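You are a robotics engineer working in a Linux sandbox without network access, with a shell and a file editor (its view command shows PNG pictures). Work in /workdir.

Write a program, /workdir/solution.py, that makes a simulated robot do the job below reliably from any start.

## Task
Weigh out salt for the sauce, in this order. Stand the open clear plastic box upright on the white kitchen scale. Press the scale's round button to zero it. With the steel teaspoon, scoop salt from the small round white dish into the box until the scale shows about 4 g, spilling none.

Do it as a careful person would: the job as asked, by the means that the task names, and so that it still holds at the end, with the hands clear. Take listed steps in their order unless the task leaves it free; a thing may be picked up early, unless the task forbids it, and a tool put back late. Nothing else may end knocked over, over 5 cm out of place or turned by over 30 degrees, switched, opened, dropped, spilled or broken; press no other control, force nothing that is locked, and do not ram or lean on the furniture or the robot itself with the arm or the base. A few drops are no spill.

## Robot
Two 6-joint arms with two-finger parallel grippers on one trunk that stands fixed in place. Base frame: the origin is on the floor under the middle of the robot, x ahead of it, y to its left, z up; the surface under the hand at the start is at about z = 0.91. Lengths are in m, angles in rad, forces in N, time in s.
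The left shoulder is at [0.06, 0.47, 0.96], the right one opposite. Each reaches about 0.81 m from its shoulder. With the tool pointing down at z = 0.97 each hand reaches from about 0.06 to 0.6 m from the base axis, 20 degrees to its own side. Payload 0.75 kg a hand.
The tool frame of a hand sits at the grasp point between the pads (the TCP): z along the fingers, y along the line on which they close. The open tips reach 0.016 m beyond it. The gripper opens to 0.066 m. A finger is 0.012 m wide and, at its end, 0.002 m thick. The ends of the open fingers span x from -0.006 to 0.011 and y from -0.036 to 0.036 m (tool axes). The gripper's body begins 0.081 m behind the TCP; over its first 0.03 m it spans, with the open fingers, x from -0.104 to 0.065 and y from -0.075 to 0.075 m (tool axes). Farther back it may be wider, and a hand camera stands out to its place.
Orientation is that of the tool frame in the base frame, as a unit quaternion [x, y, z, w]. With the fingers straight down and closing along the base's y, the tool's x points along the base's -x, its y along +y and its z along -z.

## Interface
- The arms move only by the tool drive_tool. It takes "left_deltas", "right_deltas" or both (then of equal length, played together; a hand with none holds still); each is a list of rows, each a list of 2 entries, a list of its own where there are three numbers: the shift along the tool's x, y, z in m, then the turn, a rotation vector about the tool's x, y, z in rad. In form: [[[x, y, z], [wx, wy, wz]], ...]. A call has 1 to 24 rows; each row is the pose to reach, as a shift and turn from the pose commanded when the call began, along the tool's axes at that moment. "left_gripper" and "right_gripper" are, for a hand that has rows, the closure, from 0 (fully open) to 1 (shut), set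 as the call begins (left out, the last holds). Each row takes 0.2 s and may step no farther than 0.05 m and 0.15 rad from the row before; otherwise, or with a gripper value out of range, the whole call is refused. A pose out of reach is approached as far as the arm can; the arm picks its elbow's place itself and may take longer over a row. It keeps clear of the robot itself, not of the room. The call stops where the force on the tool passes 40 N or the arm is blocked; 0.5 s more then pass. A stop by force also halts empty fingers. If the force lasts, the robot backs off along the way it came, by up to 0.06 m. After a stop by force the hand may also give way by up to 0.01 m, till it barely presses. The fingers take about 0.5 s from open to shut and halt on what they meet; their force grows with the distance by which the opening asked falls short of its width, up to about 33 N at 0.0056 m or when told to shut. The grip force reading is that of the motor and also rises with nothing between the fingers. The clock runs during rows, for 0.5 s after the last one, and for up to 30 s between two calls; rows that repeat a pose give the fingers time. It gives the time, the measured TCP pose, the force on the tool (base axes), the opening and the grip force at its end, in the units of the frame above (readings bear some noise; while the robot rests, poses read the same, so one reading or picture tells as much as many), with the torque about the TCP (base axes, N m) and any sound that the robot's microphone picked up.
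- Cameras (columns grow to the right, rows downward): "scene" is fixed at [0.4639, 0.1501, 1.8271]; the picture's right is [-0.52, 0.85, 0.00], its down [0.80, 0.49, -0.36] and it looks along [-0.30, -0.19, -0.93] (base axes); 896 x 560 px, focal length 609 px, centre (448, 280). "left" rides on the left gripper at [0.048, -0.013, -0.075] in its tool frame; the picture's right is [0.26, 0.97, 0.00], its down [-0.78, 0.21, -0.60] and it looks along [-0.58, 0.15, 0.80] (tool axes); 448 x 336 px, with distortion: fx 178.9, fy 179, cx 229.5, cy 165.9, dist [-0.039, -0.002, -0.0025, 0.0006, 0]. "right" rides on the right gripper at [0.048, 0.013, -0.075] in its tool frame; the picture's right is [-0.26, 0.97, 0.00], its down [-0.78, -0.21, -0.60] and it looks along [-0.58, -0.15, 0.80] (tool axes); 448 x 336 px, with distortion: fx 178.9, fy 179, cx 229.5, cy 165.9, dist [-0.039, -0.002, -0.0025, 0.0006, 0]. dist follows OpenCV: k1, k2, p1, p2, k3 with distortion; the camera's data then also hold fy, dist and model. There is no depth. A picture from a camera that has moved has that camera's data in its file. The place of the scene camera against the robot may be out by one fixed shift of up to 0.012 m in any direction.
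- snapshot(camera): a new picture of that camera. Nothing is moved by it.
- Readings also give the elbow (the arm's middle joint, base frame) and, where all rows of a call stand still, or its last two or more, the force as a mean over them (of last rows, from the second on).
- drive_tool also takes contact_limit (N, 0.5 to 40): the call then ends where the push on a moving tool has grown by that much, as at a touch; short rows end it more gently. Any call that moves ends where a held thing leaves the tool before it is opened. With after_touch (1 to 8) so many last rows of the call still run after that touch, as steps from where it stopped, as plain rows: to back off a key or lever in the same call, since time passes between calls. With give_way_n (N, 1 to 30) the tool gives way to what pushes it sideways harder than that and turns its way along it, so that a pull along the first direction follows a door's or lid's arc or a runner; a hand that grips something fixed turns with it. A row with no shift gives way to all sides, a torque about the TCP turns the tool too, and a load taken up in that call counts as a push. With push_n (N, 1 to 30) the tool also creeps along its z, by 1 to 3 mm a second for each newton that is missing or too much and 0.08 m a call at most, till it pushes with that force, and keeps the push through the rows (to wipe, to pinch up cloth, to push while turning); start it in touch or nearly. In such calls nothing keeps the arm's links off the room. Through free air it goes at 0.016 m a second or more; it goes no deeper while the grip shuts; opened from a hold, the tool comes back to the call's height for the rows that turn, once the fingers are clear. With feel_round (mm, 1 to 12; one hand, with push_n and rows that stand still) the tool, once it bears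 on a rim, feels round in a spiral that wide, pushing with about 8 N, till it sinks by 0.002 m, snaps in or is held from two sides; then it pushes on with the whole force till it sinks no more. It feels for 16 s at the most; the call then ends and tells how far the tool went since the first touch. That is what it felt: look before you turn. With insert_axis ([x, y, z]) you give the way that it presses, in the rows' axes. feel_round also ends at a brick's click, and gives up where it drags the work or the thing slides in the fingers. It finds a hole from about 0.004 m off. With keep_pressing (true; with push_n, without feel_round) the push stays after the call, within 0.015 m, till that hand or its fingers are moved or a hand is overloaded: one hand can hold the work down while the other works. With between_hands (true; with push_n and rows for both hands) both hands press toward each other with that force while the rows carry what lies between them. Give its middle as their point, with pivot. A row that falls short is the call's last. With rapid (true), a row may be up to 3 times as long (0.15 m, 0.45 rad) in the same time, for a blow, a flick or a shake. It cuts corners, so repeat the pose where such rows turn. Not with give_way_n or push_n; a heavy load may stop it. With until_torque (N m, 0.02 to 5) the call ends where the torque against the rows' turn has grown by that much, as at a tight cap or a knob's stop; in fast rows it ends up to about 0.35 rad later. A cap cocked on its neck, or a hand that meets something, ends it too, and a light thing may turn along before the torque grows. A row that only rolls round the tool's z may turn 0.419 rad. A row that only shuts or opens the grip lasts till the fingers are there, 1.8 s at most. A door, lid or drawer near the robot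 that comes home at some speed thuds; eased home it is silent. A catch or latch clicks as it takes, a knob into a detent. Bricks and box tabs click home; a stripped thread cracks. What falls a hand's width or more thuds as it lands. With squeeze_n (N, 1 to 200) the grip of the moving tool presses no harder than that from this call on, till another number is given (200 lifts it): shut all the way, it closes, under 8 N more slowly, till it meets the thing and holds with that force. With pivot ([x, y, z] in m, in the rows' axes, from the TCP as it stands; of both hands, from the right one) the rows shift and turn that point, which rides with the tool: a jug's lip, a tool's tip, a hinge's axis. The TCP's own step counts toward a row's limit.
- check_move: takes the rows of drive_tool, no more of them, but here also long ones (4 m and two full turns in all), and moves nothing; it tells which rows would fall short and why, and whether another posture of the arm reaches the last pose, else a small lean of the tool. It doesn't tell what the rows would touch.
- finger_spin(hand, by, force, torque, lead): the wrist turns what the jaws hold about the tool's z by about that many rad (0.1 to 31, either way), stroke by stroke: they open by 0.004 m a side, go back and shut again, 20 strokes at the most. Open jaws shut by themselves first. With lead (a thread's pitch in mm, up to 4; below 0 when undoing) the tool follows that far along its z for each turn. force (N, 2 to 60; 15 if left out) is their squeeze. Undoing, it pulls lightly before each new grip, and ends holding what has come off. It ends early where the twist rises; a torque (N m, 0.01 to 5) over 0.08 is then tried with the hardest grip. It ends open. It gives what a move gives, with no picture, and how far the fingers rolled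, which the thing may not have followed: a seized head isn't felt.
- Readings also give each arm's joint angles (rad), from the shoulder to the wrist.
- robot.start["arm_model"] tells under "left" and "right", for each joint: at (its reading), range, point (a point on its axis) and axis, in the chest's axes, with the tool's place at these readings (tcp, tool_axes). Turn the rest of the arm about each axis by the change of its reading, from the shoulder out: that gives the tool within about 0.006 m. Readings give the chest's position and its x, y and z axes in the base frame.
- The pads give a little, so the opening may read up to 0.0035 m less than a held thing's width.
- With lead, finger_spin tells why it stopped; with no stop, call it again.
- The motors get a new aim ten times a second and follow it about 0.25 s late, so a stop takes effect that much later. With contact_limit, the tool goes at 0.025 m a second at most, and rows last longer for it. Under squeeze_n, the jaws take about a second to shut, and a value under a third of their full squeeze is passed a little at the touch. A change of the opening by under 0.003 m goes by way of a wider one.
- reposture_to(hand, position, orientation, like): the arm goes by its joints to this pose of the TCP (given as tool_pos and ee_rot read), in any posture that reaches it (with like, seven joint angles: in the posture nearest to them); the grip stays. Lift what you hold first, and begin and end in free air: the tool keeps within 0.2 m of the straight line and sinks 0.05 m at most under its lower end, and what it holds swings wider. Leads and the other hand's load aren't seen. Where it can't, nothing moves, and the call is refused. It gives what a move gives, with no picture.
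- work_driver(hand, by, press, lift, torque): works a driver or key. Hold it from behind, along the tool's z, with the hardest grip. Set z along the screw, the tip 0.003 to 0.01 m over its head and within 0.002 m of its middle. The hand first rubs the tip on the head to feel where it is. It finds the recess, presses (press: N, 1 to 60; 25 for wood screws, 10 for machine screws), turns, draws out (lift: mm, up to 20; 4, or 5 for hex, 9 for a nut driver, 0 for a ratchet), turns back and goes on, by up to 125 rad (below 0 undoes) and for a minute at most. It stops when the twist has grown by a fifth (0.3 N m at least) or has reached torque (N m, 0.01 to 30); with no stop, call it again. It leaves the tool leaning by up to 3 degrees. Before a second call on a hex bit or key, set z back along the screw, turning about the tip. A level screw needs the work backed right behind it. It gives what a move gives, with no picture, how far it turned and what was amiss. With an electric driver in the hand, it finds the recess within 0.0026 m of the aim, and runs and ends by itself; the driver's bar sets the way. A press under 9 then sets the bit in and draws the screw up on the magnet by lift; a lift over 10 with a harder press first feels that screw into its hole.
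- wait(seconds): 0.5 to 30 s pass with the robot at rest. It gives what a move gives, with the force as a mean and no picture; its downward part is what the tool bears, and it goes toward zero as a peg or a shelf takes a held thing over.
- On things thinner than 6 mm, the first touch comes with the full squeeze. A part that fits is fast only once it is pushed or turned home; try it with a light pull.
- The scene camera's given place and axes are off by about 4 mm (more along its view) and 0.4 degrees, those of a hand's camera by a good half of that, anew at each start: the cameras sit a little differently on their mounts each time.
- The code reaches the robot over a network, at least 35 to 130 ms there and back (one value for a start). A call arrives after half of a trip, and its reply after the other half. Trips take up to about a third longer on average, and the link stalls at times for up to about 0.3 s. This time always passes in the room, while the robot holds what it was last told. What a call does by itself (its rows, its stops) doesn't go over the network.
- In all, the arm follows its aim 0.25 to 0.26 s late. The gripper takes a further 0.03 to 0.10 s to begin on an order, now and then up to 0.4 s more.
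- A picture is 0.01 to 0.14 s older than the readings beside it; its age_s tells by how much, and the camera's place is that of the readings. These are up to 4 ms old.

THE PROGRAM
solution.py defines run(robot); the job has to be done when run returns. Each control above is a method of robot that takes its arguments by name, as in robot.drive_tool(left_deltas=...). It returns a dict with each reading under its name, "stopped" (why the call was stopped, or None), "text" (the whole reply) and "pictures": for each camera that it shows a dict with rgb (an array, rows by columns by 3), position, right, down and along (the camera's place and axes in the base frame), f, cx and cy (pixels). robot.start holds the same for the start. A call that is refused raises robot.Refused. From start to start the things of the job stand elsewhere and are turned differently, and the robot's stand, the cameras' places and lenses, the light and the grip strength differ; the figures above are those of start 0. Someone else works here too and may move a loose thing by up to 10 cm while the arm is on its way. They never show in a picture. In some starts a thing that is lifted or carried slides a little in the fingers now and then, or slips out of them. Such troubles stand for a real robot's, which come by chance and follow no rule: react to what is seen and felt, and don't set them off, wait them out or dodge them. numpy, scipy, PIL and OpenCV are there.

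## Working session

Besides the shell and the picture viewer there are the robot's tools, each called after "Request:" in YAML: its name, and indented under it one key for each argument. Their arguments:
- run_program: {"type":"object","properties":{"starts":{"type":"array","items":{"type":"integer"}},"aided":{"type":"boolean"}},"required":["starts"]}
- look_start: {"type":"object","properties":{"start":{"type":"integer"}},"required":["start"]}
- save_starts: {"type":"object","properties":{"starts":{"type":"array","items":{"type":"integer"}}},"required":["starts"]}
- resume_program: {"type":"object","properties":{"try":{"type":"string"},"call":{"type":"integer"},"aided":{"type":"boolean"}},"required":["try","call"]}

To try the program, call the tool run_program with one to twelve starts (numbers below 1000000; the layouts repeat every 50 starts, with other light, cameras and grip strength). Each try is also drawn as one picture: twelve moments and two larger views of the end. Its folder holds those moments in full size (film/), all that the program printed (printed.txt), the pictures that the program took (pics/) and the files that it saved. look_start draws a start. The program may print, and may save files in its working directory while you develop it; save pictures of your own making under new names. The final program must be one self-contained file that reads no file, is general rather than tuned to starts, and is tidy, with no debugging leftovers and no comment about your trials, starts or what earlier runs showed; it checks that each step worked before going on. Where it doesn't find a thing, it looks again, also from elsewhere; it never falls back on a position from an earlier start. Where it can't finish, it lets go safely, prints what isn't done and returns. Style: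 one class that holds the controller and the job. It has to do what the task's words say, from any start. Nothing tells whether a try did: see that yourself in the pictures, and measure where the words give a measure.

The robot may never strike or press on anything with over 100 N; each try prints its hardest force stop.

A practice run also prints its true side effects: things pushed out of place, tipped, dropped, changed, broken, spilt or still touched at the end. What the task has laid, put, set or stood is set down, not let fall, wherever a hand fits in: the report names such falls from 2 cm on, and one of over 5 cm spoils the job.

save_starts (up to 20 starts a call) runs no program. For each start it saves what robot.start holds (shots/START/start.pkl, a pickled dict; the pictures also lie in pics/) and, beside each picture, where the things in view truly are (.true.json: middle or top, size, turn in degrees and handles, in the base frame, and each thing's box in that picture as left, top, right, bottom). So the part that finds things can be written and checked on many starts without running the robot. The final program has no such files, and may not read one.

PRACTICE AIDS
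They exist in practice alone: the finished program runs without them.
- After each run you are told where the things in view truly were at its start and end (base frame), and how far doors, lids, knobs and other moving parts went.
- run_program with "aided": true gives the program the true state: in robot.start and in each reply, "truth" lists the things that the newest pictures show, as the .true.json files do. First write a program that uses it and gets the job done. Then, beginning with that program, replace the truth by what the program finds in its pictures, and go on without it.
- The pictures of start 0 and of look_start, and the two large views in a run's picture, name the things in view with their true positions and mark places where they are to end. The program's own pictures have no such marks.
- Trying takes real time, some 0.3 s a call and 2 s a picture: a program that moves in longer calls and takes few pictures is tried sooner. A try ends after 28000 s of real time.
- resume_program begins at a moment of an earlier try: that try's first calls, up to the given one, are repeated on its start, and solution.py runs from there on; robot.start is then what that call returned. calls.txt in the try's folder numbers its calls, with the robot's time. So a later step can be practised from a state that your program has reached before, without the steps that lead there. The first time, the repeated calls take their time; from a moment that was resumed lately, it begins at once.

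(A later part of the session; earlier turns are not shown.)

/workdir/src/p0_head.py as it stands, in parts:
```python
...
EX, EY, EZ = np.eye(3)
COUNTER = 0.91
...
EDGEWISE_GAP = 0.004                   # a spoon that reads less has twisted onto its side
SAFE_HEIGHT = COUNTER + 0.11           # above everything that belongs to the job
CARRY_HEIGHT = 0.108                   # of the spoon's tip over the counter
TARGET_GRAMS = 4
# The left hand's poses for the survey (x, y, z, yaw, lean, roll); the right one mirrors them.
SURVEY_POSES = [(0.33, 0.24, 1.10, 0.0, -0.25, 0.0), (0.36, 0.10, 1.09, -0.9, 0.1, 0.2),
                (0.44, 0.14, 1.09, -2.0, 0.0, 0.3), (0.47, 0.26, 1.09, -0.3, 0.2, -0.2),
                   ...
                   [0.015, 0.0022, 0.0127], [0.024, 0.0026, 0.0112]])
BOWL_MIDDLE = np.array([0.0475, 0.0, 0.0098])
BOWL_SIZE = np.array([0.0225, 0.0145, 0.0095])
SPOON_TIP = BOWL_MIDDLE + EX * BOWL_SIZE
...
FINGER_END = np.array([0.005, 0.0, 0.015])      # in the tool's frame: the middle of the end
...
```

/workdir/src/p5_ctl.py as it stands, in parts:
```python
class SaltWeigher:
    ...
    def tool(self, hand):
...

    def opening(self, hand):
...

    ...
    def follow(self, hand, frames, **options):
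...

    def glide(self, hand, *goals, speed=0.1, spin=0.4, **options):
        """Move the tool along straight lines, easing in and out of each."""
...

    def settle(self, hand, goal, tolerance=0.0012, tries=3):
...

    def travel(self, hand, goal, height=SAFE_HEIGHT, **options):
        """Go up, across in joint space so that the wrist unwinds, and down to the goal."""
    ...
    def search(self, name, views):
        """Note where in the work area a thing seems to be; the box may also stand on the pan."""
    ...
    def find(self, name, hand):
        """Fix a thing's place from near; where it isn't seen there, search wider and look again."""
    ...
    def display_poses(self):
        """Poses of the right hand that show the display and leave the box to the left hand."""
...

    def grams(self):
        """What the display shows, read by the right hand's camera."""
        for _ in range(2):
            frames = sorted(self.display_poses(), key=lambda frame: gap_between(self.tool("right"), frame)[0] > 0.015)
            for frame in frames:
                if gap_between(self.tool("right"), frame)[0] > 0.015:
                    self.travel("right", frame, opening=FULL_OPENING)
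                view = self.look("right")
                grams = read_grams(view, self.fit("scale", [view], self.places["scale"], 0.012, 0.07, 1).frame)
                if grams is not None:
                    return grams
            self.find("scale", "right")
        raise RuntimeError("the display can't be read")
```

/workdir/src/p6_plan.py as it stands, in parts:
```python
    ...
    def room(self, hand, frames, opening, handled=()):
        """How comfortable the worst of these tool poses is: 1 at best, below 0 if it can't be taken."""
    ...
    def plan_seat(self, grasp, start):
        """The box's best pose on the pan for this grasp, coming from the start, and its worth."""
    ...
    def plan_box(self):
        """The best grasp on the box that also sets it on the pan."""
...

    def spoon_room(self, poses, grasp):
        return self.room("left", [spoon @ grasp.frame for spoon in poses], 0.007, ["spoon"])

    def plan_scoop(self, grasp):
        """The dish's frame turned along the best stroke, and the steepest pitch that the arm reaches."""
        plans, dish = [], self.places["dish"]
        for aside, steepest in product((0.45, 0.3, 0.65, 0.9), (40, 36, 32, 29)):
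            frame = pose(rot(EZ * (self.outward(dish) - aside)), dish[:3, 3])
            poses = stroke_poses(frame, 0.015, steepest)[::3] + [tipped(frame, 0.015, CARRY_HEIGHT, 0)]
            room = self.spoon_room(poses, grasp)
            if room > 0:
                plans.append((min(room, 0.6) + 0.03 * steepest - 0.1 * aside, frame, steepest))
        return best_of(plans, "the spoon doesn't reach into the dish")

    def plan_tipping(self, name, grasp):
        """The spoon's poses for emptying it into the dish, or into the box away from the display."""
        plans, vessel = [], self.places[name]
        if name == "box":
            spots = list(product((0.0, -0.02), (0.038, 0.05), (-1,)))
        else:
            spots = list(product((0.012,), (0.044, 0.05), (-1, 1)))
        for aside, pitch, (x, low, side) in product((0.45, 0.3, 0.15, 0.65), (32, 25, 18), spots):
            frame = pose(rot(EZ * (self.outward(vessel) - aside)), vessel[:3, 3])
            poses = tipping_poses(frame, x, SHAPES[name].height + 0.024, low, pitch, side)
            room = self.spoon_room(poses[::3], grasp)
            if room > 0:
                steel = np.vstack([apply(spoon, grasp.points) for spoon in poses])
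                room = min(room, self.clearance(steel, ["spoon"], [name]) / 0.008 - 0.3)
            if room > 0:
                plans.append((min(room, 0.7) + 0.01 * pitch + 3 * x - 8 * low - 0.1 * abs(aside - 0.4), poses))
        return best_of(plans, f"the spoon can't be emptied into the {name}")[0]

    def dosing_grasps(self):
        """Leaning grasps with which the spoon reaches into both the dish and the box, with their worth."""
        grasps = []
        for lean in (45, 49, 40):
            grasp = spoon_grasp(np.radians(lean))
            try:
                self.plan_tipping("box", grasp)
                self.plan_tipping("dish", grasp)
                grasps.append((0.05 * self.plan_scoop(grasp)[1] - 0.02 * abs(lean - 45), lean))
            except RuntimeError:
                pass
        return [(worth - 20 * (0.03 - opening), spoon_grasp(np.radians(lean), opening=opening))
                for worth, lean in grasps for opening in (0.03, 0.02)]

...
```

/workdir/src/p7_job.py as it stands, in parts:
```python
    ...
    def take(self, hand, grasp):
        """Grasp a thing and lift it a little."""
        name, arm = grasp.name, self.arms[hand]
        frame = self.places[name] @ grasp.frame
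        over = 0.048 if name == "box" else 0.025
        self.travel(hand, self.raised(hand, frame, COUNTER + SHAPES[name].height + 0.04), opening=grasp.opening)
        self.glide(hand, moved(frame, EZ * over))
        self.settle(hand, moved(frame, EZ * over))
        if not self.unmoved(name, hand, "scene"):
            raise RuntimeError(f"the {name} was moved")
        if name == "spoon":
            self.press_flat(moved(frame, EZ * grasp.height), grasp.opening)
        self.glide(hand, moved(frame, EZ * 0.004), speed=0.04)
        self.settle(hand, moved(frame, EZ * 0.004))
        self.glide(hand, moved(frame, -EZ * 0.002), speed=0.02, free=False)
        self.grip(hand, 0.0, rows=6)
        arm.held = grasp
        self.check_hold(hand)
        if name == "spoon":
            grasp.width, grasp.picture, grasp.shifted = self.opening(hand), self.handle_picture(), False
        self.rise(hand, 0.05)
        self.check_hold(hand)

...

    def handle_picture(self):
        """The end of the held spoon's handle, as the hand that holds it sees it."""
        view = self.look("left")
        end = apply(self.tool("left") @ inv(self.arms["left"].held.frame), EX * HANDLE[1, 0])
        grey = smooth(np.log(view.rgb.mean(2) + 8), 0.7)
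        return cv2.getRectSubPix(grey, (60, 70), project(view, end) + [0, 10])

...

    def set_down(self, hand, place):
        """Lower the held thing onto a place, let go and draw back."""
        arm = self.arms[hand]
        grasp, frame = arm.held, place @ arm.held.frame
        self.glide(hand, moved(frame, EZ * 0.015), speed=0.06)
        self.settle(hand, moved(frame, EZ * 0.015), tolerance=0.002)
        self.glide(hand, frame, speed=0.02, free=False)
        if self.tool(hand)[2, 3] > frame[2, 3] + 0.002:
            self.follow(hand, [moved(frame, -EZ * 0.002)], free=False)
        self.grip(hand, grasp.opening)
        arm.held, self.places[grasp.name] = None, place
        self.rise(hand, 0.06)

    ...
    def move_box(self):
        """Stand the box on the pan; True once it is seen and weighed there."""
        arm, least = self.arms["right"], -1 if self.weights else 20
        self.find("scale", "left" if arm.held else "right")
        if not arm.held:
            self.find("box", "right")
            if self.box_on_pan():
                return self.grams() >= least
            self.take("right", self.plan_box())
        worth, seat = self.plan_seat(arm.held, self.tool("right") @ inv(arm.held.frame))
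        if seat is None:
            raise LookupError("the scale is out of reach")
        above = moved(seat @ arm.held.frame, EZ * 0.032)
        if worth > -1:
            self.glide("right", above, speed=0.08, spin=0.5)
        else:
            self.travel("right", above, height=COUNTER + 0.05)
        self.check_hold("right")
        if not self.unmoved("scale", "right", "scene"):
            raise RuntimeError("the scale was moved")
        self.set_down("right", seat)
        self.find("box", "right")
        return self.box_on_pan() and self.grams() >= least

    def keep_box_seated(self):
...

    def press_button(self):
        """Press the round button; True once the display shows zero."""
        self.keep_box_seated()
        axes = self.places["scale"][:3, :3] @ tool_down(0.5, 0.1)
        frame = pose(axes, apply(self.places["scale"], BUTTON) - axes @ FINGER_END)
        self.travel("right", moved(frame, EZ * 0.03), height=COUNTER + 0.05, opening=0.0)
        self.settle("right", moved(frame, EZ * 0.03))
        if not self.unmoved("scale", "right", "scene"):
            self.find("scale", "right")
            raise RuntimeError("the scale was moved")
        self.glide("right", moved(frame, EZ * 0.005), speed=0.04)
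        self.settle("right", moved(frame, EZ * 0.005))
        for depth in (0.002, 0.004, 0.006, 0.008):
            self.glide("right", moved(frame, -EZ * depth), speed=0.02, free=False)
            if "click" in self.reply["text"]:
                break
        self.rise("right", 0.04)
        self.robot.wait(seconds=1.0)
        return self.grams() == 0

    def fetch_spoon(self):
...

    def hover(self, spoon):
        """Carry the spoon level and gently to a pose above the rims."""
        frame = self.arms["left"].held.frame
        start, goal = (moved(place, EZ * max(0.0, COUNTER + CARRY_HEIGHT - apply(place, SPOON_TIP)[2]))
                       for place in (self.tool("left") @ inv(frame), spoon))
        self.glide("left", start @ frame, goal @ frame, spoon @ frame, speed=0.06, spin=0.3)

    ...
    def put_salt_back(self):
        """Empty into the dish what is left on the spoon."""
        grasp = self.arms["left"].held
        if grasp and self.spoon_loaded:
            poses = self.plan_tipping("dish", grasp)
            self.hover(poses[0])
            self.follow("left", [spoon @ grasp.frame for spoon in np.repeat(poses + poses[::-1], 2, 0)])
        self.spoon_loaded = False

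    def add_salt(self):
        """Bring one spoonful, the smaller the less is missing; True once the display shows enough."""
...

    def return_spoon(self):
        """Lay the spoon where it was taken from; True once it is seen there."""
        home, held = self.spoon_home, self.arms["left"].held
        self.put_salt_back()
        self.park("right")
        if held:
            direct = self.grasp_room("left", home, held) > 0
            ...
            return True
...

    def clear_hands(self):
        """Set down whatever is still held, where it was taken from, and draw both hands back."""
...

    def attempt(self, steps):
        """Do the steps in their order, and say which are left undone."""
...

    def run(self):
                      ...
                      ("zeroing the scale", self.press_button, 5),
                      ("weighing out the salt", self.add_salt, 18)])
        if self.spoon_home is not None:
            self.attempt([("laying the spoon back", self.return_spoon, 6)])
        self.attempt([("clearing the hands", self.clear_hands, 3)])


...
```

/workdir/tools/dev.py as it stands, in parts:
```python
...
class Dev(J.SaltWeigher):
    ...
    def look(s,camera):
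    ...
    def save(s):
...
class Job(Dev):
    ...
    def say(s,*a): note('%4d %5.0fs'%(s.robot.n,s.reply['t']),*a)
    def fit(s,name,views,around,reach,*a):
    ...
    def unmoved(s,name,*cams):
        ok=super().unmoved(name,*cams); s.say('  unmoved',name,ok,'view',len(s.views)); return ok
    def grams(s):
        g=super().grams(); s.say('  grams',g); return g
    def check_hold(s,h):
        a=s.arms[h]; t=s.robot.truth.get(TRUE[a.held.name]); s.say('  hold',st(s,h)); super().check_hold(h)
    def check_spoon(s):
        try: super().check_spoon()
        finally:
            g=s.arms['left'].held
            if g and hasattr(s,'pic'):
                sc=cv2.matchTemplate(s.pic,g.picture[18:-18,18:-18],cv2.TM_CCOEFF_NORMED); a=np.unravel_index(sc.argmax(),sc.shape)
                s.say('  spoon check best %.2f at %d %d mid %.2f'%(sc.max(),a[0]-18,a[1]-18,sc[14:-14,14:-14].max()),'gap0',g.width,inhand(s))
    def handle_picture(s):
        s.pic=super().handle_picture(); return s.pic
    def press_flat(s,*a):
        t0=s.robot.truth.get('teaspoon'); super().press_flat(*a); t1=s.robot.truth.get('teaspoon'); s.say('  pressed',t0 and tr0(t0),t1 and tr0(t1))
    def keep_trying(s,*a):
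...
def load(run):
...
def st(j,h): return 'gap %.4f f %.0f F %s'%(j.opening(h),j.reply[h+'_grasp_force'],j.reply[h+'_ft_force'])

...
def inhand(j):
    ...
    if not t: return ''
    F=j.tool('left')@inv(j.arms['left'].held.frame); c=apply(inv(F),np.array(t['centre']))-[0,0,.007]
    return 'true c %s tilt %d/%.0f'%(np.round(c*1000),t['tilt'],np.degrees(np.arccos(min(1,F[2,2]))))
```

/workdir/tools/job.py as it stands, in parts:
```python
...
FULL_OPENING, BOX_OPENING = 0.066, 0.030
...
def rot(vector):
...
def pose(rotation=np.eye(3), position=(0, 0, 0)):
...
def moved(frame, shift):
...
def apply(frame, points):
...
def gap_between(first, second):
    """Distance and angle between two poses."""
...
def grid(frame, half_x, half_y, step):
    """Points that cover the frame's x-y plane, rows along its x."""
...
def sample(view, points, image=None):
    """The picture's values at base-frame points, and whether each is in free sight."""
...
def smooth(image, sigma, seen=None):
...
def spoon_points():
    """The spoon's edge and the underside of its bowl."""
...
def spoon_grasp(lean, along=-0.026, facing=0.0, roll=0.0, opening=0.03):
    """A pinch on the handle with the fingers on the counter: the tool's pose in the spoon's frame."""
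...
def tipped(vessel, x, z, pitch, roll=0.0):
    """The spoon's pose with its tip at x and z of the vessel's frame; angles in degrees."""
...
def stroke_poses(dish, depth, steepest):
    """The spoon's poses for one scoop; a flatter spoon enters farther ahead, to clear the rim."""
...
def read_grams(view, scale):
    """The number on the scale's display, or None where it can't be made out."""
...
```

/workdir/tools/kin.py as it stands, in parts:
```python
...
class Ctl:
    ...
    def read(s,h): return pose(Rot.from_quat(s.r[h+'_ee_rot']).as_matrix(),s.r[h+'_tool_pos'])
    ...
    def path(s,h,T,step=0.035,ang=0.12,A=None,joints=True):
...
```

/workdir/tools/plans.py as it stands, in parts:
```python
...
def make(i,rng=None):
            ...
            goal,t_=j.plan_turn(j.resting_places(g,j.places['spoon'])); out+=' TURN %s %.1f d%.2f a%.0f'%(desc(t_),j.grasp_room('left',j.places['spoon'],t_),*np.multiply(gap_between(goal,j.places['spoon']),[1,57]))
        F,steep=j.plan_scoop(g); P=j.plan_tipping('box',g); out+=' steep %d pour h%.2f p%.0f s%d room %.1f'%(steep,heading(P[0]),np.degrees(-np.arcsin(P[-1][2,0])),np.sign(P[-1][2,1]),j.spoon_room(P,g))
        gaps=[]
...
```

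View /workdir/tmp/a.png

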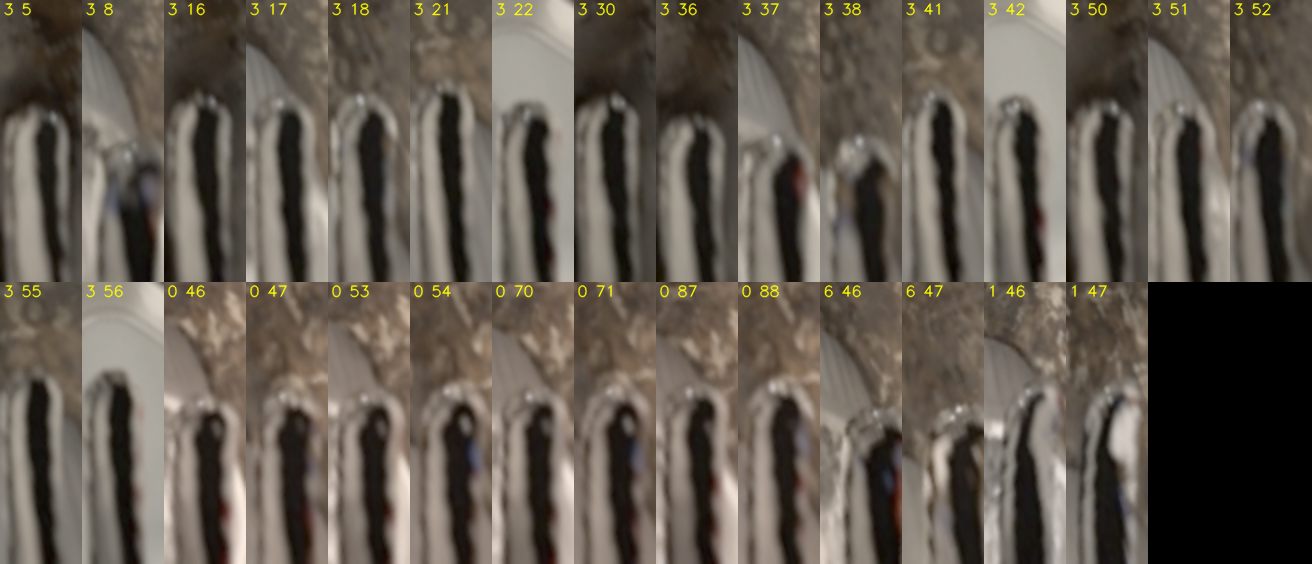

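```bash
cd /workdir && cat > tmp/v3.py <<'E'
import sys; sys.path.insert(0,'/workdir/tools')
from dev import *
def band_end(view,spoon,th):
    points=grid(spoon@pose(position=[-0.062,0,0.002]),0.021,0.007,0.0003)
    grey=smooth(np.log(sample(view,points)[0].min(2)+8),1.5)
    seed=grey[-12,8:-8].argmin()+8
    parts=cv2.connectedComponents(np.uint8(grey<grey[-12,seed]+th),connectivity=4)[1]
    return np.nonzero(parts==parts[-12,seed])[0].min()*0.3, np.exp(grey[-12,seed])-8
for run,lean in (('014_start3',45),('013_start0',40),('013_start6',45),('013_start1',45)):
    V=load(run)['views']
    for i,v in enumerate(V):
        if v.camera=='left' and .006<v.gaps['left']<.008:
            g=spoon_grasp(np.radians(lean)); F=v.tools['left']@inv(g.frame); t=v.truth['teaspoon']
            c=apply(inv(F),np.array(t['centre']))-[0,0,.007]
            print(run[-6:],i,v.tag[:5],v.gaps['left'],' '.join('%5.1f'%band_end(v,F,th)[0] for th in (.25,.35,.45,.6,.75)),'dark %.0f'%band_end(v,F,.3)[1],np.round(c*1000),t['tilt'],'%.0f'%np.degrees(np.arccos(min(1,F[2,2]))))
E
python3 tmp/v3.py
```

```text
start3 5 take  0.0069  19.2  18.9  18.6  18.6  18.3 dark 4 [-1.  3.  1.] 3 0
start3 8 scoop 0.0065  31.5  31.2  30.9  30.6  30.0 dark 2 [-8. -2. -6.] 25 15
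start3 16 take  0.0067  16.8  16.8  16.5  16.2  16.2 dark 2 [-4.  3.  0.] 0 0
start3 17 scoop 0.0067  20.1  17.4  17.4  17.1  17.1 dark 2 [-3. -2. -0.] 15 15
start3 18 scoop 0.0067  17.7  17.4  17.4  17.1  17.1 dark 3 [-2. -2. -1.] 28 28
start3 21 scoop 0.0066  15.0  14.7  14.7  14.4  14.4 dark 2 [-3. -3.  2.] 3 1
start3 22 pour 0.0066  18.9  18.6  18.3  18.3  18.0 dark 1 [-2. -2. -1.] 2 0
start3 30 take  0.0066  17.4  17.1  16.8  16.8  16.5 dark 2 [-3.  2. -1.] 0 1
start3 36 take  0.0072  20.4  20.1  20.1  19.8  19.5 dark 2 [-1.  2.  0.] 0 0
start3 37 scoop 0.0072  24.3  24.0  24.0  23.7  23.4 dark 2 [-1. -3. -3.] 20 15
start3 38 scoop 0.0071  24.9  24.6  24.6  24.3  24.0 dark 3 [-1. -3. -3.] 33 28
start3 41 scoop 0.0071  16.2  16.2  15.9  15.9  15.6 dark 2 [-1. -3.  3.] 4 0
start3 42 pour 0.0071  20.7  17.7  17.4  17.4  17.1 dark 2 [-1. -2.  2.] 2 0
start3 50 take  0.0067  18.0  17.7  17.7  17.4  17.1 dark 2 [-2.  2. -0.] 0 0
start3 51 scoop 0.0067  20.1  18.6  18.6  18.3  18.0 dark 2 [-1. -3. -1.] 15 15
start3 52 scoop 0.0067  18.9  18.6  18.3  18.3  18.0 dark 2 [-1. -3. -1.] 29 29
start3 55 scoop 0.0067  15.3  15.3  15.3  15.0  15.0 dark 2 [-2. -3.  2.] 3 0
start3 56 pour 0.0067  16.2  15.9  15.9  15.6  15.6 dark 2 [-0. -2.  2.] 3 1
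start0 46 scoop 0.0064  22.2  20.4  20.1  20.1  19.8 dark 2 [-3. -6. -2.] 14 9
start0 47 scoop 0.0064  21.6  19.5  19.5  19.5  19.2 dark 2 [-3. -6. -3.] 28 23
start0 53 scoop 0.0064  21.9  21.3  19.2  19.2  18.9 dark 2 [-3. -5. -3.] 14 9
start0 54 scoop 0.0064  21.0  18.6  18.6  18.6  18.3 dark 3 [-3. -6. -3.] 27 23
start0 70 scoop 0.0064  21.9  21.6  18.9  18.9  18.6 dark 2 [-3. -6. -3.] 15 10
start0 71 scoop 0.0064  21.0  18.6  18.6  18.6  18.3 dark 3 [-3. -6. -4.] 27 22
start0 87 scoop 0.0064  18.3  18.3  18.0  18.0  17.7 dark 2 [-3. -6. -3.] 14 10
start0 88 scoop 0.0064  18.0  18.0  17.7  17.7  17.4 dark 3 [-3. -6. -3.] 27 22
start6 46 scoop 0.0067  22.5  22.5  22.2  22.2  21.9 dark 2 [-5.  3. -5.] 23 15
start6 47 scoop 0.0067  22.2  21.9  21.9  21.6  21.6 dark 4 [-5.  2. -5.] 36 28
start1 46 scoop 0.0067  24.6  23.4  21.6  20.4  18.6 dark 3 [ 1.  1. -0.] 21 14
start1 47 scoop 0.0067  24.9  23.7  22.2  20.4  18.9 dark 2 [1. 0. 1.] 32 28
```

```bash
cd /workdir && python3 - <<'E'
def sub(f,a,b,n=1):
    s=open(f).read(); assert s.count(a)>=1,(f,a); open(f,'w').write(s.replace(a,b) if n==0 else s.replace(a,b,n))
def between(f,a,b,new):
    s=open(f).read(); i=s.index(a); j=s.index(b,i); open(f,'w').write(s[:i]+new+s[j:])
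f='src/p7_job.py'
sub(f,'''            grasp.width, grasp.picture, grasp.shifted = self.opening(hand), self.handle_picture(), False
''','''            grasp.width, grasp.end, grasp.lost = self.opening(hand), self.handle_end(), False
            self.spoon_grip = grasp.frame
''')
between(f,'    def handle_picture(self):','    def set_down(','''    def handle_end(self):
        """How far along the held spoon the hand's own dark reflection in the handle seems to end."""
        view, step = self.look("left"), 0.0003
        spoon = self.tool("left") @ inv(self.arms["left"].held.frame)
        rgb, _ = sample(view, grid(spoon @ pose(position=[-0.062, 0.0, 0.002]), 0.021, 0.007, step))
        grey = smooth(np.log(rgb.min(2) + 8), 1.5)
        darkest = (-12, 8 + grey[-12, 8:-8].argmin())
        _, patches = cv2.connectedComponents(np.uint8(grey < grey[darkest] + 0.65), connectivity=4)
        return step * np.nonzero(patches == patches[darkest])[0].min()

    def check_spoon(self):
        """Note how the spoon has dipped and slid since the fingers shut; too much calls for a new grasp."""
        self.check_hold("left")
        grasp, gap = self.arms["left"].held, self.opening("left")
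        dip = (self.handle_end() - grasp.end - 0.0008) / HANDLE_LEVER
        slide = (gap - grasp.width) / HANDLE_TAPER if abs(gap - grasp.width) > 0.00015 else 0.0
        grasp.lost = gap < EDGEWISE_GAP or abs(dip) > 0.2 or abs(slide) > 0.009
        if grasp.lost:
            raise RuntimeError("the spoon has shifted in the fingers")
        pinch = apply(grasp.frame, FINGER_END)
        self.spoon_grip = pose(position=pinch - EX * slide) @ pose(rot(-EY * dip)) @ moved(grasp.frame, -pinch)

''')
sub('src/p0_head.py','''BOWL_MIDDLE =''','''HANDLE_TAPER = 0.07                    # width gained per length, toward the end
HANDLE_LEVER = 0.055                   # how far the hand sees the end move per radian of dip
BOWL_MIDDLE =''')
between(f,'    def hover(self, spoon):','    def return_spoon(','''    def wield(self, *spoons, **options):
        """Glide so that the held spoon passes through these poses."""
        self.glide("left", *(spoon @ self.spoon_grip for spoon in spoons), **options)

    def hover(self, spoon):
        """Carry the spoon level and gently to a pose above the rims."""
        start, goal = (moved(place, EZ * max(0.0, COUNTER + CARRY_HEIGHT - apply(place, SPOON_TIP)[2]))
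                       for place in (self.tool("left") @ inv(self.spoon_grip), spoon))
        self.wield(start, goal, spoon, speed=0.06, spin=0.3)

    def scoop(self, depth):
        """Fill the spoon and shake off, over the dish, what might fall on the way."""
        dish, _ = self.plan_scoop(self.spoon_grip)
        self.travel("left", tipped(dish, 0.005, CARRY_HEIGHT, 15) @ self.spoon_grip, height=SAFE_HEIGHT - 0.01)
        self.check_spoon()
        self.wield(tipped(dish, 0.003, 0.062, 28), speed=0.06)
        if not self.unmoved("dish", "left", "right", "scene"):
            self.find("dish", "left")
            raise RuntimeError("the dish was moved")
        self.check_spoon()
        dish, steepest = self.plan_scoop(self.spoon_grip)
        path = [spoon @ self.spoon_grip for spoon in stroke_poses(dish, depth, steepest)]
        self.glide("left", path[0], speed=0.04)
        self.settle("left", path[0])
        self.spoon_loaded = True
        self.follow("left", path[1:], free=False)
        self.check_spoon()
        self.wield(*(tipped(dish, 0.016, 0.058, pitch, roll)
                     for pitch, roll in ((-3, 0), (0, 12), (0, -12), (8, 0), (0, 0))), speed=0.03, spin=0.5)
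        self.check_spoon()

    def pour(self):
        """Tip the spoon into the box bit by bit, till it is empty or the display shows enough."""
        self.hover(self.plan_tipping("box", self.spoon_grip)[0])
        if not self.unmoved("box", "scene"):
            self.put_salt_back()
            self.keep_trying(self.move_box)
            raise RuntimeError("the box was moved")
        self.check_spoon()
        poses = self.plan_tipping("box", self.spoon_grip)
        for count, spoon in enumerate(poses):
            self.wield(spoon, speed=0.03, spin=0.25)
            if count >= 3 and self.grams() >= TARGET_GRAMS:
                break
        self.spoon_loaded = count < len(poses) - 1
        self.follow("left", [spoon @ self.spoon_grip for spoon in np.repeat(poses[count::-1], 2, 0)])

    def put_salt_back(self):
        """Empty into the dish what is left on the spoon."""
        if self.arms["left"].held and self.spoon_loaded:
            poses = self.plan_tipping("dish", self.spoon_grip)
            self.hover(poses[0])
            self.follow("left", [spoon @ self.spoon_grip for spoon in np.repeat(poses + poses[::-1], 2, 0)])
        self.spoon_loaded = False

    def add_salt(self):
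        """Bring one spoonful, the smaller the less is missing; True once the display shows enough."""
        self.put_salt_back()
        self.keep_box_seated()
        missing, held = TARGET_GRAMS - self.grams(), self.arms["left"].held
        if missing <= 0:
            return True
        if not held:
            self.find("dish", "left")
        if not held or held.lost:
            self.keep_trying(self.fetch_spoon)
        depth = SCOOP_DEPTHS[min(missing, len(SCOOP_DEPTHS)) - 1] + 0.001 * self.shortfalls.count(missing)
        self.scoop(min(depth, 0.018))
        self.pour()
        self.shortfalls.append(missing)
        return False

''')
sub('src/p0_head.py','''TARGET_GRAMS = 4
''','''TARGET_GRAMS = 4
SCOOP_DEPTHS = (0.011, 0.013, 0.015)   # for one, two and more missing grams
''')
sub(f,'least = self.arms["right"], -1 if self.weights else 20','least = self.arms["right"], -1 if self.zeroed else 20')
sub(f,'''        return self.grams() == 0
''','''        self.zeroed = self.grams() == 0
        return self.zeroed
''')
sub('src/p5_ctl.py','''        self.spoon_loaded = False
        self.weights = []
''','''        self.spoon_grip = None         # the left tool's pose in the held spoon's frame
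        self.spoon_loaded = False
        self.zeroed = False
        self.shortfalls = []           # the grams that were missing before each spoonful
''')
g='src/p6_plan.py'
sub(g,'''    def spoon_room(self, poses, grasp):
        return self.room("left", [spoon @ grasp.frame for spoon in poses], 0.007, ["spoon"])

    def plan_scoop(self, grasp):''','''    def spoon_room(self, poses, grip):
        return self.room("left", [spoon @ grip for spoon in poses], 0.007, ["spoon"])

    def plan_scoop(self, grip):''')
sub(g,'room = self.spoon_room(poses, grasp)','room = self.spoon_room(poses, grip)')
sub(g,'def plan_tipping(self, name, grasp):','def plan_tipping(self, name, grip):')
sub(g,'plans, vessel = [], self.places[name]','plans, vessel, points = [], self.places[name], spoon_points()')
sub(g,'room = self.spoon_room(poses[::3], grasp)','room = self.spoon_room(poses[::3], grip)')
sub(g,'apply(spoon, grasp.points) for spoon in poses','apply(spoon, points) for spoon in poses')
sub(g,'''            grasp = spoon_grasp(np.radians(lean))
            try:
                self.plan_tipping("box", grasp)
                self.plan_tipping("dish", grasp)
                grasps.append((0.05 * self.plan_scoop(grasp)[1]''','''            grip = spoon_grasp(np.radians(lean)).frame
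            try:
                self.plan_tipping("box", grip)
                self.plan_tipping("dish", grip)
                grasps.append((0.05 * self.plan_scoop(grip)[1]''')
between('tools/dev.py','    def check_spoon(s):','    def press_flat','''    def check_spoon(s):
        try: super().check_spoon()
        finally:
            g=s.arms['left'].held
            if g: s.say('  spoon end %.1f gap %.1f/%.1f'%((s.end-g.end)*1000,s.opening('left')*1000,g.width*1000),inhand(s))
    def handle_end(s):
        s.end=super().handle_end(); return s.end
''')
sub('tools/dev.py',"F=j.tool('left')@inv(j.arms['left'].held.frame); c=","F=j.tool('left')@inv(j.spoon_grip); c=")
sub('tools/dev.py',"s.say('  hold',st(s,h)); super().check_hold(h)","(h=='right' or s.tag.startswith(('take','lay'))) and s.say('  hold',st(s,h)); super().check_hold(h)")
sub('tools/plans.py',"F,steep=j.plan_scoop(g); P=j.plan_tipping('box',g)","F,steep=j.plan_scoop(g.frame); P=j.plan_tipping('box',g.frame)")
sub('tools/plans.py',"j.spoon_room(P,g)","j.spoon_room(P,g.frame)")
E
tools/build.sh; cat > tmp/v4.py <<'E'
import sys; sys.path.insert(0,'/workdir/tools')
from plans import *
rng=np.random.default_rng(2)
for i in (0,1,3,7,8,13,16,17,18,21,25,26,33):
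    j=make(i,rng); g=j.plan_box(); w,seat=j.plan_seat(g,j.places['box']); j.places['box']=seat; out='%2d'%i
    for lean in (40,45):
        G=spoon_grasp(np.radians(lean)); pinch=apply(G.frame,FINGER_END); out+=' | %d:'%lean
        for dip,slide in ((0,0),(-.1,0),(-.18,0),(.1,-.003),(.18,-.008),(0,-.008)):
            grip=pose(position=pinch-EX*slide)@pose(rot(-EY*dip))@moved(G.frame,-pinch); o=''
            for f in (lambda:'%d'%j.plan_scoop(grip)[1],lambda:'b%d'%round(np.degrees(-np.arcsin(j.plan_tipping('box',grip)[-1][2,0]))),lambda:j.plan_tipping('dish',grip) and 'd'):
                try: o+=f()
                except RuntimeError: o+='X'
            out+=' '+o
    print(out)
E
python3 tmp/v4.py
```

```text
 0 | 40: 40b32d 40b32d 40b25d 40b32d 40b32d 40b32d | 45: 40b32d 40b32d 40b32d 40b32d 40b32d 40b32d
 1 | 40: 40b32d 40b32d 40b25d 40b32d 40b32d 40b32d | 45: 40b32d 40b32d 40b32d 40b32d 40b32d 40b32d
 3 | 40: 40b25d 40Xd 36Xd 40b25d 40b32d 40b25d | 45: 40b25d 40b25d 40Xd 40b32d 40b32d 40b25d
 7 | 40: 40b32d 40b32d 40b32d 40b32d 40b32d 40b32d | 45: 40b32d 40b32d 40b32d 40b32d 40b32d 40b32d
 8 | 40: 40b25d 40b25d 40b18d 40b32d 40b32d 40b25d | 45: 40b32d 40b25d 40b25d 40b32d 40b32d 40b32d
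13 | 40: 40b25d 40b25d 40b25d 40b32d 40b32d 40b25d | 45: 40b32d 40b25d 40b25d 40b32d 40b32d 40b32d
16 | 40: 40b32d 40b32d 40b32d 40b32d 40b32d 40b32d | 45: 40b32d 40b32d 40b32d 40b32d 40b32d 40b32d
17 | 40: 29b18d Xb18d Xb18d 36b25d 40b25d 29b25d | 45: 36b25d 29b18d Xb18d 40b25d 40b32d 36b25d
18 | 40: 40b25d 32Xd 29Xd 40b25d 40b32d 40b25d | 45: 40b25d 36b25d 32Xd 40b32d 40b32d 40b25d
21 | 40: 40b32d 40b32d 40b25d 40b32d 40b32d 40b32d | 45: 40b32d 40b32d 40b32d 40b32d 40b32d 40b32d
25 | 40: 40b25d 40Xd 36Xd 40b25d 40b25d 40b25d | 45: 40b25d 40b25d 40Xd 40b25d 40b32d 40b25d
26 | 40: 40b32d 40b32d 40b25d 40b32d 40b32d 40b32d | 45: 40b32d 40b32d 40b32d 40b32d 40b32d 40b32d
33 | 40: 40b32d 40b32d 40b25d 40b32d 40b32d 40b32d | 45: 40b32d 40b32d 40b32d 40b32d 40b32d 40b32d
```

```bash
cd /workdir && python3 - <<'E'
def sub(f,a,b,n=1):
    s=open(f).read(); assert s.count(a)>=1,(f,a); open(f,'w').write(s.replace(a,b) if n==0 else s.replace(a,b,n))
def between(f,a,b,new):
    s=open(f).read(); i=s.index(a); j=s.index(b,i) if b else len(s); open(f,'w').write(s[:i]+new+s[j:])
f='src/p7_job.py'
sub(f,'''            grasp.width, grasp.end, grasp.lost = self.opening(hand), self.handle_end(), False
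            self.spoon_grip = grasp.frame
''','''            grasp.width, grasp.end, self.spoon_grip = self.opening(hand), self.handle_end(), grasp.frame
''')
sub(f,'''        grasp.lost = gap < EDGEWISE_GAP or abs(dip) > 0.2 or abs(slide) > 0.009
        if grasp.lost:
''','''        if gap < EDGEWISE_GAP or abs(dip) > 0.22 or abs(slide) > 0.009:
''')
sub(f,'''            self.wield(spoon, speed=0.03, spin=0.25)
            if count >= 3 and self.grams() >= TARGET_GRAMS:
                break
''','''            self.wield(spoon, speed=0.03, spin=0.25)
            if count >= 3 and self.read_display() not in range(-1, TARGET_GRAMS):
                break
''')
sub(f,'''            self.hover(poses[0])
            self.follow("left", [spoon @ self.spoon_grip for spoon in np.repeat(poses + poses''','''            self.hover(poses[0])
            if not self.unmoved("dish", "left", "scene"):
                self.search("dish", [self.look("scene")])
                raise RuntimeError("the dish was moved")
            self.follow("left", [spoon @ self.spoon_grip for spoon in np.repeat(poses + poses''')
between(f,'        missing, held = TARGET_GRAMS','    def return_spoon(','''        missing = TARGET_GRAMS - self.grams()
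        if missing <= 0:
            return True
        if self.spoon_ready:
            self.spoon_ready = False       # after any setback on the way, it is grasped anew
            depth = SCOOP_DEPTHS[min(missing, len(SCOOP_DEPTHS)) - 1] + 0.001 * self.shortfalls.count(missing)
            self.scoop(min(depth, 0.018))
            self.pour()
            self.shortfalls.append(missing)
        else:
            self.find("dish", "left")
            self.keep_trying(self.fetch_spoon, 8)
        self.spoon_ready = True
        return False

''')
sub(f,'self.add_salt, 18)','self.add_salt, 24)')
sub(f,'''            self.attempt([("laying the spoon back", self.return_spoon, 6)])
        self.attempt([("clearing the hands", self.clear_hands, 3)])
''','''            self.attempt([("laying the spoon back", self.return_spoon, 8)])
        self.attempt([("clearing the hands", self.clear_hands, 3)])
        if self.shortfalls:
            self.attempt([("leaving the right weight on the scale", self.confirm, 3)])
''')
sub(f,'''    def attempt(self, steps):''','''    def confirm(self):
        """True once the display shows the weight asked for and the hands have left the box on the pan."""
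        self.keep_box_seated()
        grams = self.grams()
        self.clear_hands()
        if abs(grams - TARGET_GRAMS) > 1:
            raise LookupError(f"it shows {grams} g")
        print(f"The scale shows {grams} g.")
        return self.unmoved("box", "scene")

    def attempt(self, steps):''')
sub('src/p5_ctl.py','''        self.spoon_loaded = False
''','''        self.spoon_ready = False
        self.spoon_loaded = False
''')
between('src/p5_ctl.py','    def grams(self):',None,'''    def read_display(self):
        """The grams on the display, read by the right hand's camera, or None if they can't be made out."""
        def away(frame):
            return gap_between(self.tool("right"), frame)[0] > 0.015

        for frame in sorted(self.display_poses(), key=away):
            if away(frame):
                self.travel("right", frame, opening=FULL_OPENING)
            view = self.look("right")
            grams = read_grams(view, self.fit("scale", [view], self.places["scale"], 0.012, 0.07, 1).frame)
            if grams is not None:
                return grams
        return None

    def grams(self):
        grams = self.read_display()
        if grams is None:
            self.find("scale", "right")
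            raise RuntimeError("the display can't be read")
        return grams

''')
sub('tools/dev.py',"""    def grams(s):
        g=super().grams()""","""    def read_display(s):
        g=super().read_display()""")
E
tools/build.sh; python3 tools/dry.py 0 2>&1 | tail -8; cat > solution.py <<'E'
import sys; sys.path.insert(0,'/workdir/tools')
from dev import *
def run(robot):
    j=Job(robot)
    try: j.run()
    finally: j.save()
E
cat > tools/brief.py <<'E'
"short account of a try"
import sys,re
for run in sys.argv[1:]:
    out=[]
    for l in open(f'/workdir/runs/{run}/notes.txt'):
        w=l.split(); n,rest=w[0],w[2:]
        if rest[0] in('move_box','press_button','fetch_spoon','return_spoon','look_round'): out.append(f'\n {n}:{rest[0]}')
        elif rest[0]=='scoop': out.append(f'\n {n}:scoop {float(rest[1])*1000:.0f}')
        elif rest[0]=='pour': out.append('pour')
        elif rest[0]=='grams': out.append('g'+rest[1])
        elif rest[0]=='spoon': out.append(f'e{rest[2]}'+(f'({rest[4]})' if len(set(rest[4].split('/')))>1 else '')+(f'[{rest[-1]}]' if 'tilt' in rest else ''))
        elif rest[0]=='hold': out.append('h%.1f'%(float(rest[2])*1000))
        elif rest[0]=='pressed': out.append('pressed '+'>'.join(re.findall(r'(\d+)\)',l)))
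        elif rest[0]=='unmoved' and rest[2]=='False': out.append('MOVED-'+rest[1])
        elif rest[0] in('SETBACK','GAVE'): out.append(f'!!{n} '+l.strip().split('|')[-1][-70:])
        elif rest[0]=='lay_spoon': out.append('lay')
    print('==',run,' '.join(out))
E
```

```text
(no output)
```

Request:
run_program:
  starts: [1,8,17,18,25,30]
  aided: true

```text
start 1: the program ran to its end; ended at 793 s after 426 calls; force stops 0; side effects: none; picture: runs/015_start1/film.png
truly, at the start (base frame, m): food box middle [0.329, -0.247, 0.94], turned -155.0 degrees; kitchen scale pan top [0.418, -0.03, 0.928], turned -90.0 degrees; kitchen scale tare button middle [0.314, -0.085, 0.929], slid to -0.0 (shut 0.0, open 0.002); teaspoon middle [0.46, 0.264, 0.918], turned -143.0 degrees; salt dish middle [0.278, 0.141, 0.933], turned -74.0 degrees; kitchen scale middle [0.4, -0.03, 0.919], turned -90.0 degrees; top sink unit drawer middle [0.475, -0.08, 0.788], slid to 0.0 (shut 0.0, open 0.475); dish brush middle [0.648, -0.13, 0.93], turned -85.0 degrees
truly, at the end (base frame, m): food box middle [0.417, -0.029, 0.958], turned -90.0 degrees; kitchen scale pan top [0.418, -0.03, 0.928], turned -90.0 degrees; kitchen scale tare button middle [0.314, -0.085, 0.929], slid to -0.0 (shut 0.0, open 0.002); teaspoon middle [0.47, 0.266, 0.918], turned -142.0 degrees; salt dish middle [0.278, 0.141, 0.933], turned -74.0 degrees
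truly, parts that move: kitchen scale tare button slides from 0 (shut) to 2 (open) mm: -0 at the start, -0 to 1.2 on the way, -0 at the end; top sink unit drawer slides from 0 (shut) to 475 (open) mm: 0 at the start, 0 to 0 on the way, 0 at the end; tap lever turns from 0 (shut) to 40 (open) degrees: 0 at the start, 0 to 0 on the way, 0 at the end; tap spout turns from 0 (shut) to 60 (open) degrees: 0 at the start, 0 to 0 on the way, 0 at the end; second sink unit drawer slides from 0 (shut) to 475 (open) mm: 0 at the start, 0 to 0 on the way, 0 at the end
Trying again: the spoon was moved
Trying again: the box was moved
The scale shows 4 g.

start 8: the program ran to its end; ended at 920 s after 497 calls; force stops 0; side effects: none; picture: runs/015_start8/film.png
truly, at the start (base frame, m): food box middle [0.484, -0.222, 0.94], turned 178.0 degrees; kitchen scale pan top [0.468, -0.03, 0.928], turned -90.0 degrees; kitchen scale tare button middle [0.364, -0.085, 0.929], slid to -0.0 (shut 0.0, open 0.002); teaspoon middle [0.55, 0.167, 0.917], turned 114.0 degrees; salt dish middle [0.366, 0.192, 0.933], turned 92.0 degrees; kitchen scale middle [0.45, -0.03, 0.919], turned -90.0 degrees
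truly, at the end (base frame, m): food box middle [0.466, -0.03, 0.958], turned 91.0 degrees; kitchen scale pan top [0.468, -0.03, 0.928], turned -90.0 degrees; kitchen scale tare button middle [0.364, -0.085, 0.929], slid to -0.0 (shut 0.0, open 0.002); teaspoon middle [0.579, 0.192, 0.917], turned -87.0 degrees; salt dish middle [0.366, 0.192, 0.933], turned 92.0 degrees
truly, parts that move: kitchen scale tare button slides from 0 (shut) to 2 (open) mm: -0 at the start, -0 to 1.4 on the way, -0 at the end; top sink unit drawer slides from 0 (shut) to 475 (open) mm: 0 at the start, 0 to 0 on the way, 0 at the end; tap lever turns from 0 (shut) to 40 (open) degrees: 0 at the start, 0 to 0 on the way, 0 at the end; tap spout turns from 0 (shut) to 60 (open) degrees: 0 at the start, 0 to 0 on the way, 0 at the end; second sink unit drawer slides from 0 (shut) to 475 (open) mm: 0 at the start, 0 to 0 on the way, 0 at the end
Trying again: the left arm was stopped: stopped in row 8 (left hand): the held thing left the tool; the commanded pose is now the measured one
Trying again: the spoon was moved
Trying again: the left arm was stopped: stopped in row 7 (left hand): the held thing left the tool; the commanded pose is now the measured one
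Trying again: no grasp moves the spoon to where it is needed
Trying again: no grasp moves the spoon to where it is needed
Trying again: no grasp moves the spoon to where it is needed
Trying again: no grasp moves the spoon to where it is needed
Trying again: no grasp moves the spoon to where it is needed
Trying again: no grasp moves the spoon to where it is needed
Trying again: no grasp moves the spoon to where it is needed
Trying again: no grasp moves the spoon to where it is needed
Not done (no grasp moves the spoon to where it is needed): laying the spoon back
The scale shows 4 g.

start 17: the program ran to its end; ended at 566 s after 286 calls; force stops 0; side effects: none; picture: runs/015_start17/film.png
truly, at the start (base frame, m): food box middle [0.499, -0.328, 0.94], turned 106.0 degrees; kitchen scale pan top [0.468, -0.08, 0.928], turned -90.0 degrees; kitchen scale tare button middle [0.364, -0.135, 0.929], slid to -0.0 (shut 0.0, open 0.002); teaspoon middle [0.384, 0.118, 0.917], turned 32.0 degrees; salt dish middle [0.568, 0.079, 0.933], turned 64.0 degrees; kitchen scale middle [0.45, -0.08, 0.919], turned -90.0 degrees; top sink unit drawer middle [0.525, -0.13, 0.788], slid to 0.0 (shut 0.0, open 0.475)
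truly, at the end (base frame, m): food box middle [0.468, -0.082, 0.958], turned 89.0 degrees; kitchen scale pan top [0.468, -0.08, 0.928], turned -90.0 degrees; kitchen scale tare button middle [0.364, -0.135, 0.929], slid to -0.0 (shut 0.0, open 0.002); teaspoon middle [0.384, 0.118, 0.917], turned 31.0 degrees; salt dish middle [0.568, 0.079, 0.933], turned 64.0 degrees
truly, parts that move: kitchen scale tare button slides from 0 (shut) to 2 (open) mm: -0 at the start, -0 to 1.9 on the way, -0 at the end; top sink unit drawer slides from 0 (shut) to 475 (open) mm: 0 at the start, 0 to 0 on the way, 0 at the end; tap spout turns from 0 (shut) to 60 (open) degrees: 0 at the start, 0 to 0 on the way, 0 at the end; tap lever turns from 0 (shut) to 40 (open) degrees: 0 at the start, 0 to 0 on the way, 0 at the end
The scale shows 4 g.
The scale shows 4 g.

start 18: the program ran to its end; ended at 691 s after 367 calls; force stops 0; side effects: none; picture: runs/015_start18/film.png
truly, at the start (base frame, m): food box middle [0.58, -0.207, 0.94], turned -173.0 degrees; kitchen scale pan top [0.518, -0.03, 0.928], turned -90.0 degrees; kitchen scale tare button middle [0.414, -0.085, 0.929], slid to -0.0 (shut 0.0, open 0.002); teaspoon middle [0.399, 0.243, 0.917], turned 165.0 degrees; salt dish middle [0.568, 0.133, 0.933], turned 139.0 degrees; kitchen scale middle [0.5, -0.03, 0.919], turned -90.0 degrees
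truly, at the end (base frame, m): food box middle [0.512, -0.025, 0.958], turned -87.0 degrees; kitchen scale pan top [0.518, -0.03, 0.928], turned -90.0 degrees; kitchen scale tare button middle [0.414, -0.085, 0.929], slid to -0.0 (shut 0.0, open 0.002); teaspoon middle [0.399, 0.243, 0.917], turned 165.0 degrees; salt dish middle [0.568, 0.133, 0.933], turned 139.0 degrees
truly, parts that move: kitchen scale tare button slides from 0 (shut) to 2 (open) mm: -0 at the start, -0 to 1.3 on the way, -0 at the end; top sink unit drawer slides from 0 (shut) to 475 (open) mm: 0 at the start, 0 to 0 on the way, 0 at the end; tap lever turns from 0 (shut) to 40 (open) degrees: 0 at the start, 0 to 0 on the way, 0 at the end; tap spout turns from 0 (shut) to 60 (open) degrees: 0 at the start, 0 to 0 on the way, 0 at the end
Trying again: the box was moved
Trying again: the left arm was stopped: stopped in row 16 (left hand): the held thing left the tool; the commanded pose is now the measured one
The scale shows 4 g.

start 25: the program ran to its end; ended at 809 s after 383 calls; force stops 0; side effects: none; picture: runs/015_start25/film.png
truly, at the start (base frame, m): food box middle [0.446, -0.266, 0.94], turned 149.0 degrees; kitchen scale pan top [0.468, -0.08, 0.928], turned -90.0 degrees; kitchen scale tare button middle [0.364, -0.135, 0.929], slid to -0.0 (shut 0.0, open 0.002); teaspoon middle [0.306, 0.169, 0.917], turned -92.0 degrees; salt dish middle [0.49, 0.081, 0.933], turned -11.0 degrees; kitchen scale middle [0.45, -0.08, 0.919], turned -90.0 degrees; tap spout middle [0.75, 0.525, 1.182], turned to 0.0 degrees (shut 0.0, open 60.0); top sink unit drawer middle [0.525, -0.13, 0.788], slid to 0.0 (shut 0.0, open 0.475)
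truly, at the end (base frame, m): food box middle [0.465, -0.08, 0.958], turned 90.0 degrees; kitchen scale pan top [0.468, -0.08, 0.928], turned -90.0 degrees; kitchen scale tare button middle [0.364, -0.135, 0.929], slid to -0.0 (shut 0.0, open 0.002); teaspoon middle [0.305, 0.169, 0.917], turned -94.0 degrees; salt dish middle [0.49, 0.081, 0.933], turned -11.0 degrees
truly, parts that move: kitchen scale tare button slides from 0 (shut) to 2 (open) mm: -0 at the start, -0 to 2 on the way, -0 at the end; tap spout turns from 0 (shut) to 60 (open) degrees: 0 at the start, 0 to 0 on the way, 0 at the end; top sink unit drawer slides from 0 (shut) to 475 (open) mm: 0 at the start, 0 to 0 on the way, 0 at the end; tap lever turns from 0 (shut) to 40 (open) degrees: 0 at the start, 0 to 0 on the way, 0 at the end
Trying again: the spoon can't be emptied into the box
Trying again: the left arm was stopped: stopped in row 16 (left hand): the held thing left the tool; the commanded pose is now the measured one
Not done (the spoon isn't to be seen): weighing out the salt

start 30: the program ran to its end; ended at 731 s after 405 calls; force stops 0; side effects: none; picture: runs/015_start30/film.png
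truly, at the start (base frame, m): food box middle [0.375, -0.254, 0.94], turned -79.0 degrees; kitchen scale pan top [0.418, -0.03, 0.928], turned -90.0 degrees; kitchen scale tare button middle [0.314, -0.085, 0.929], slid to -0.0 (shut 0.0, open 0.002); teaspoon middle [0.501, 0.214, 0.917], turned 103.0 degrees; salt dish middle [0.384, 0.245, 0.933], turned -92.0 degrees; kitchen scale middle [0.4, -0.03, 0.919], turned -90.0 degrees; top sink unit drawer middle [0.475, -0.08, 0.788], slid to 0.0 (shut 0.0, open 0.475)
truly, at the end (base frame, m): food box middle [0.417, -0.03, 0.958], turned -90.0 degrees; kitchen scale pan top [0.418, -0.03, 0.928], turned -90.0 degrees; kitchen scale tare button middle [0.314, -0.085, 0.929], slid to -0.0 (shut 0.0, open 0.002); teaspoon middle [0.501, 0.214, 0.917], turned 104.0 degrees; salt dish middle [0.384, 0.245, 0.933], turned -92.0 degrees
truly, parts that move: kitchen scale tare button slides from 0 (shut) to 2 (open) mm: -0 at the start, -0 to 1 on the way, -0 at the end; top sink unit drawer slides from 0 (shut) to 475 (open) mm: 0 at the start, 0 to 0 on the way, 0 at the end; tap spout turns from 0 (shut) to 60 (open) degrees: 0 at the start, 0 to 0 on the way, 0 at the end; tap lever turns from 0 (shut) to 40 (open) degrees: 0 at the start, 0 to 0 on the way, 0 at the end
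The scale shows 4 g.
```

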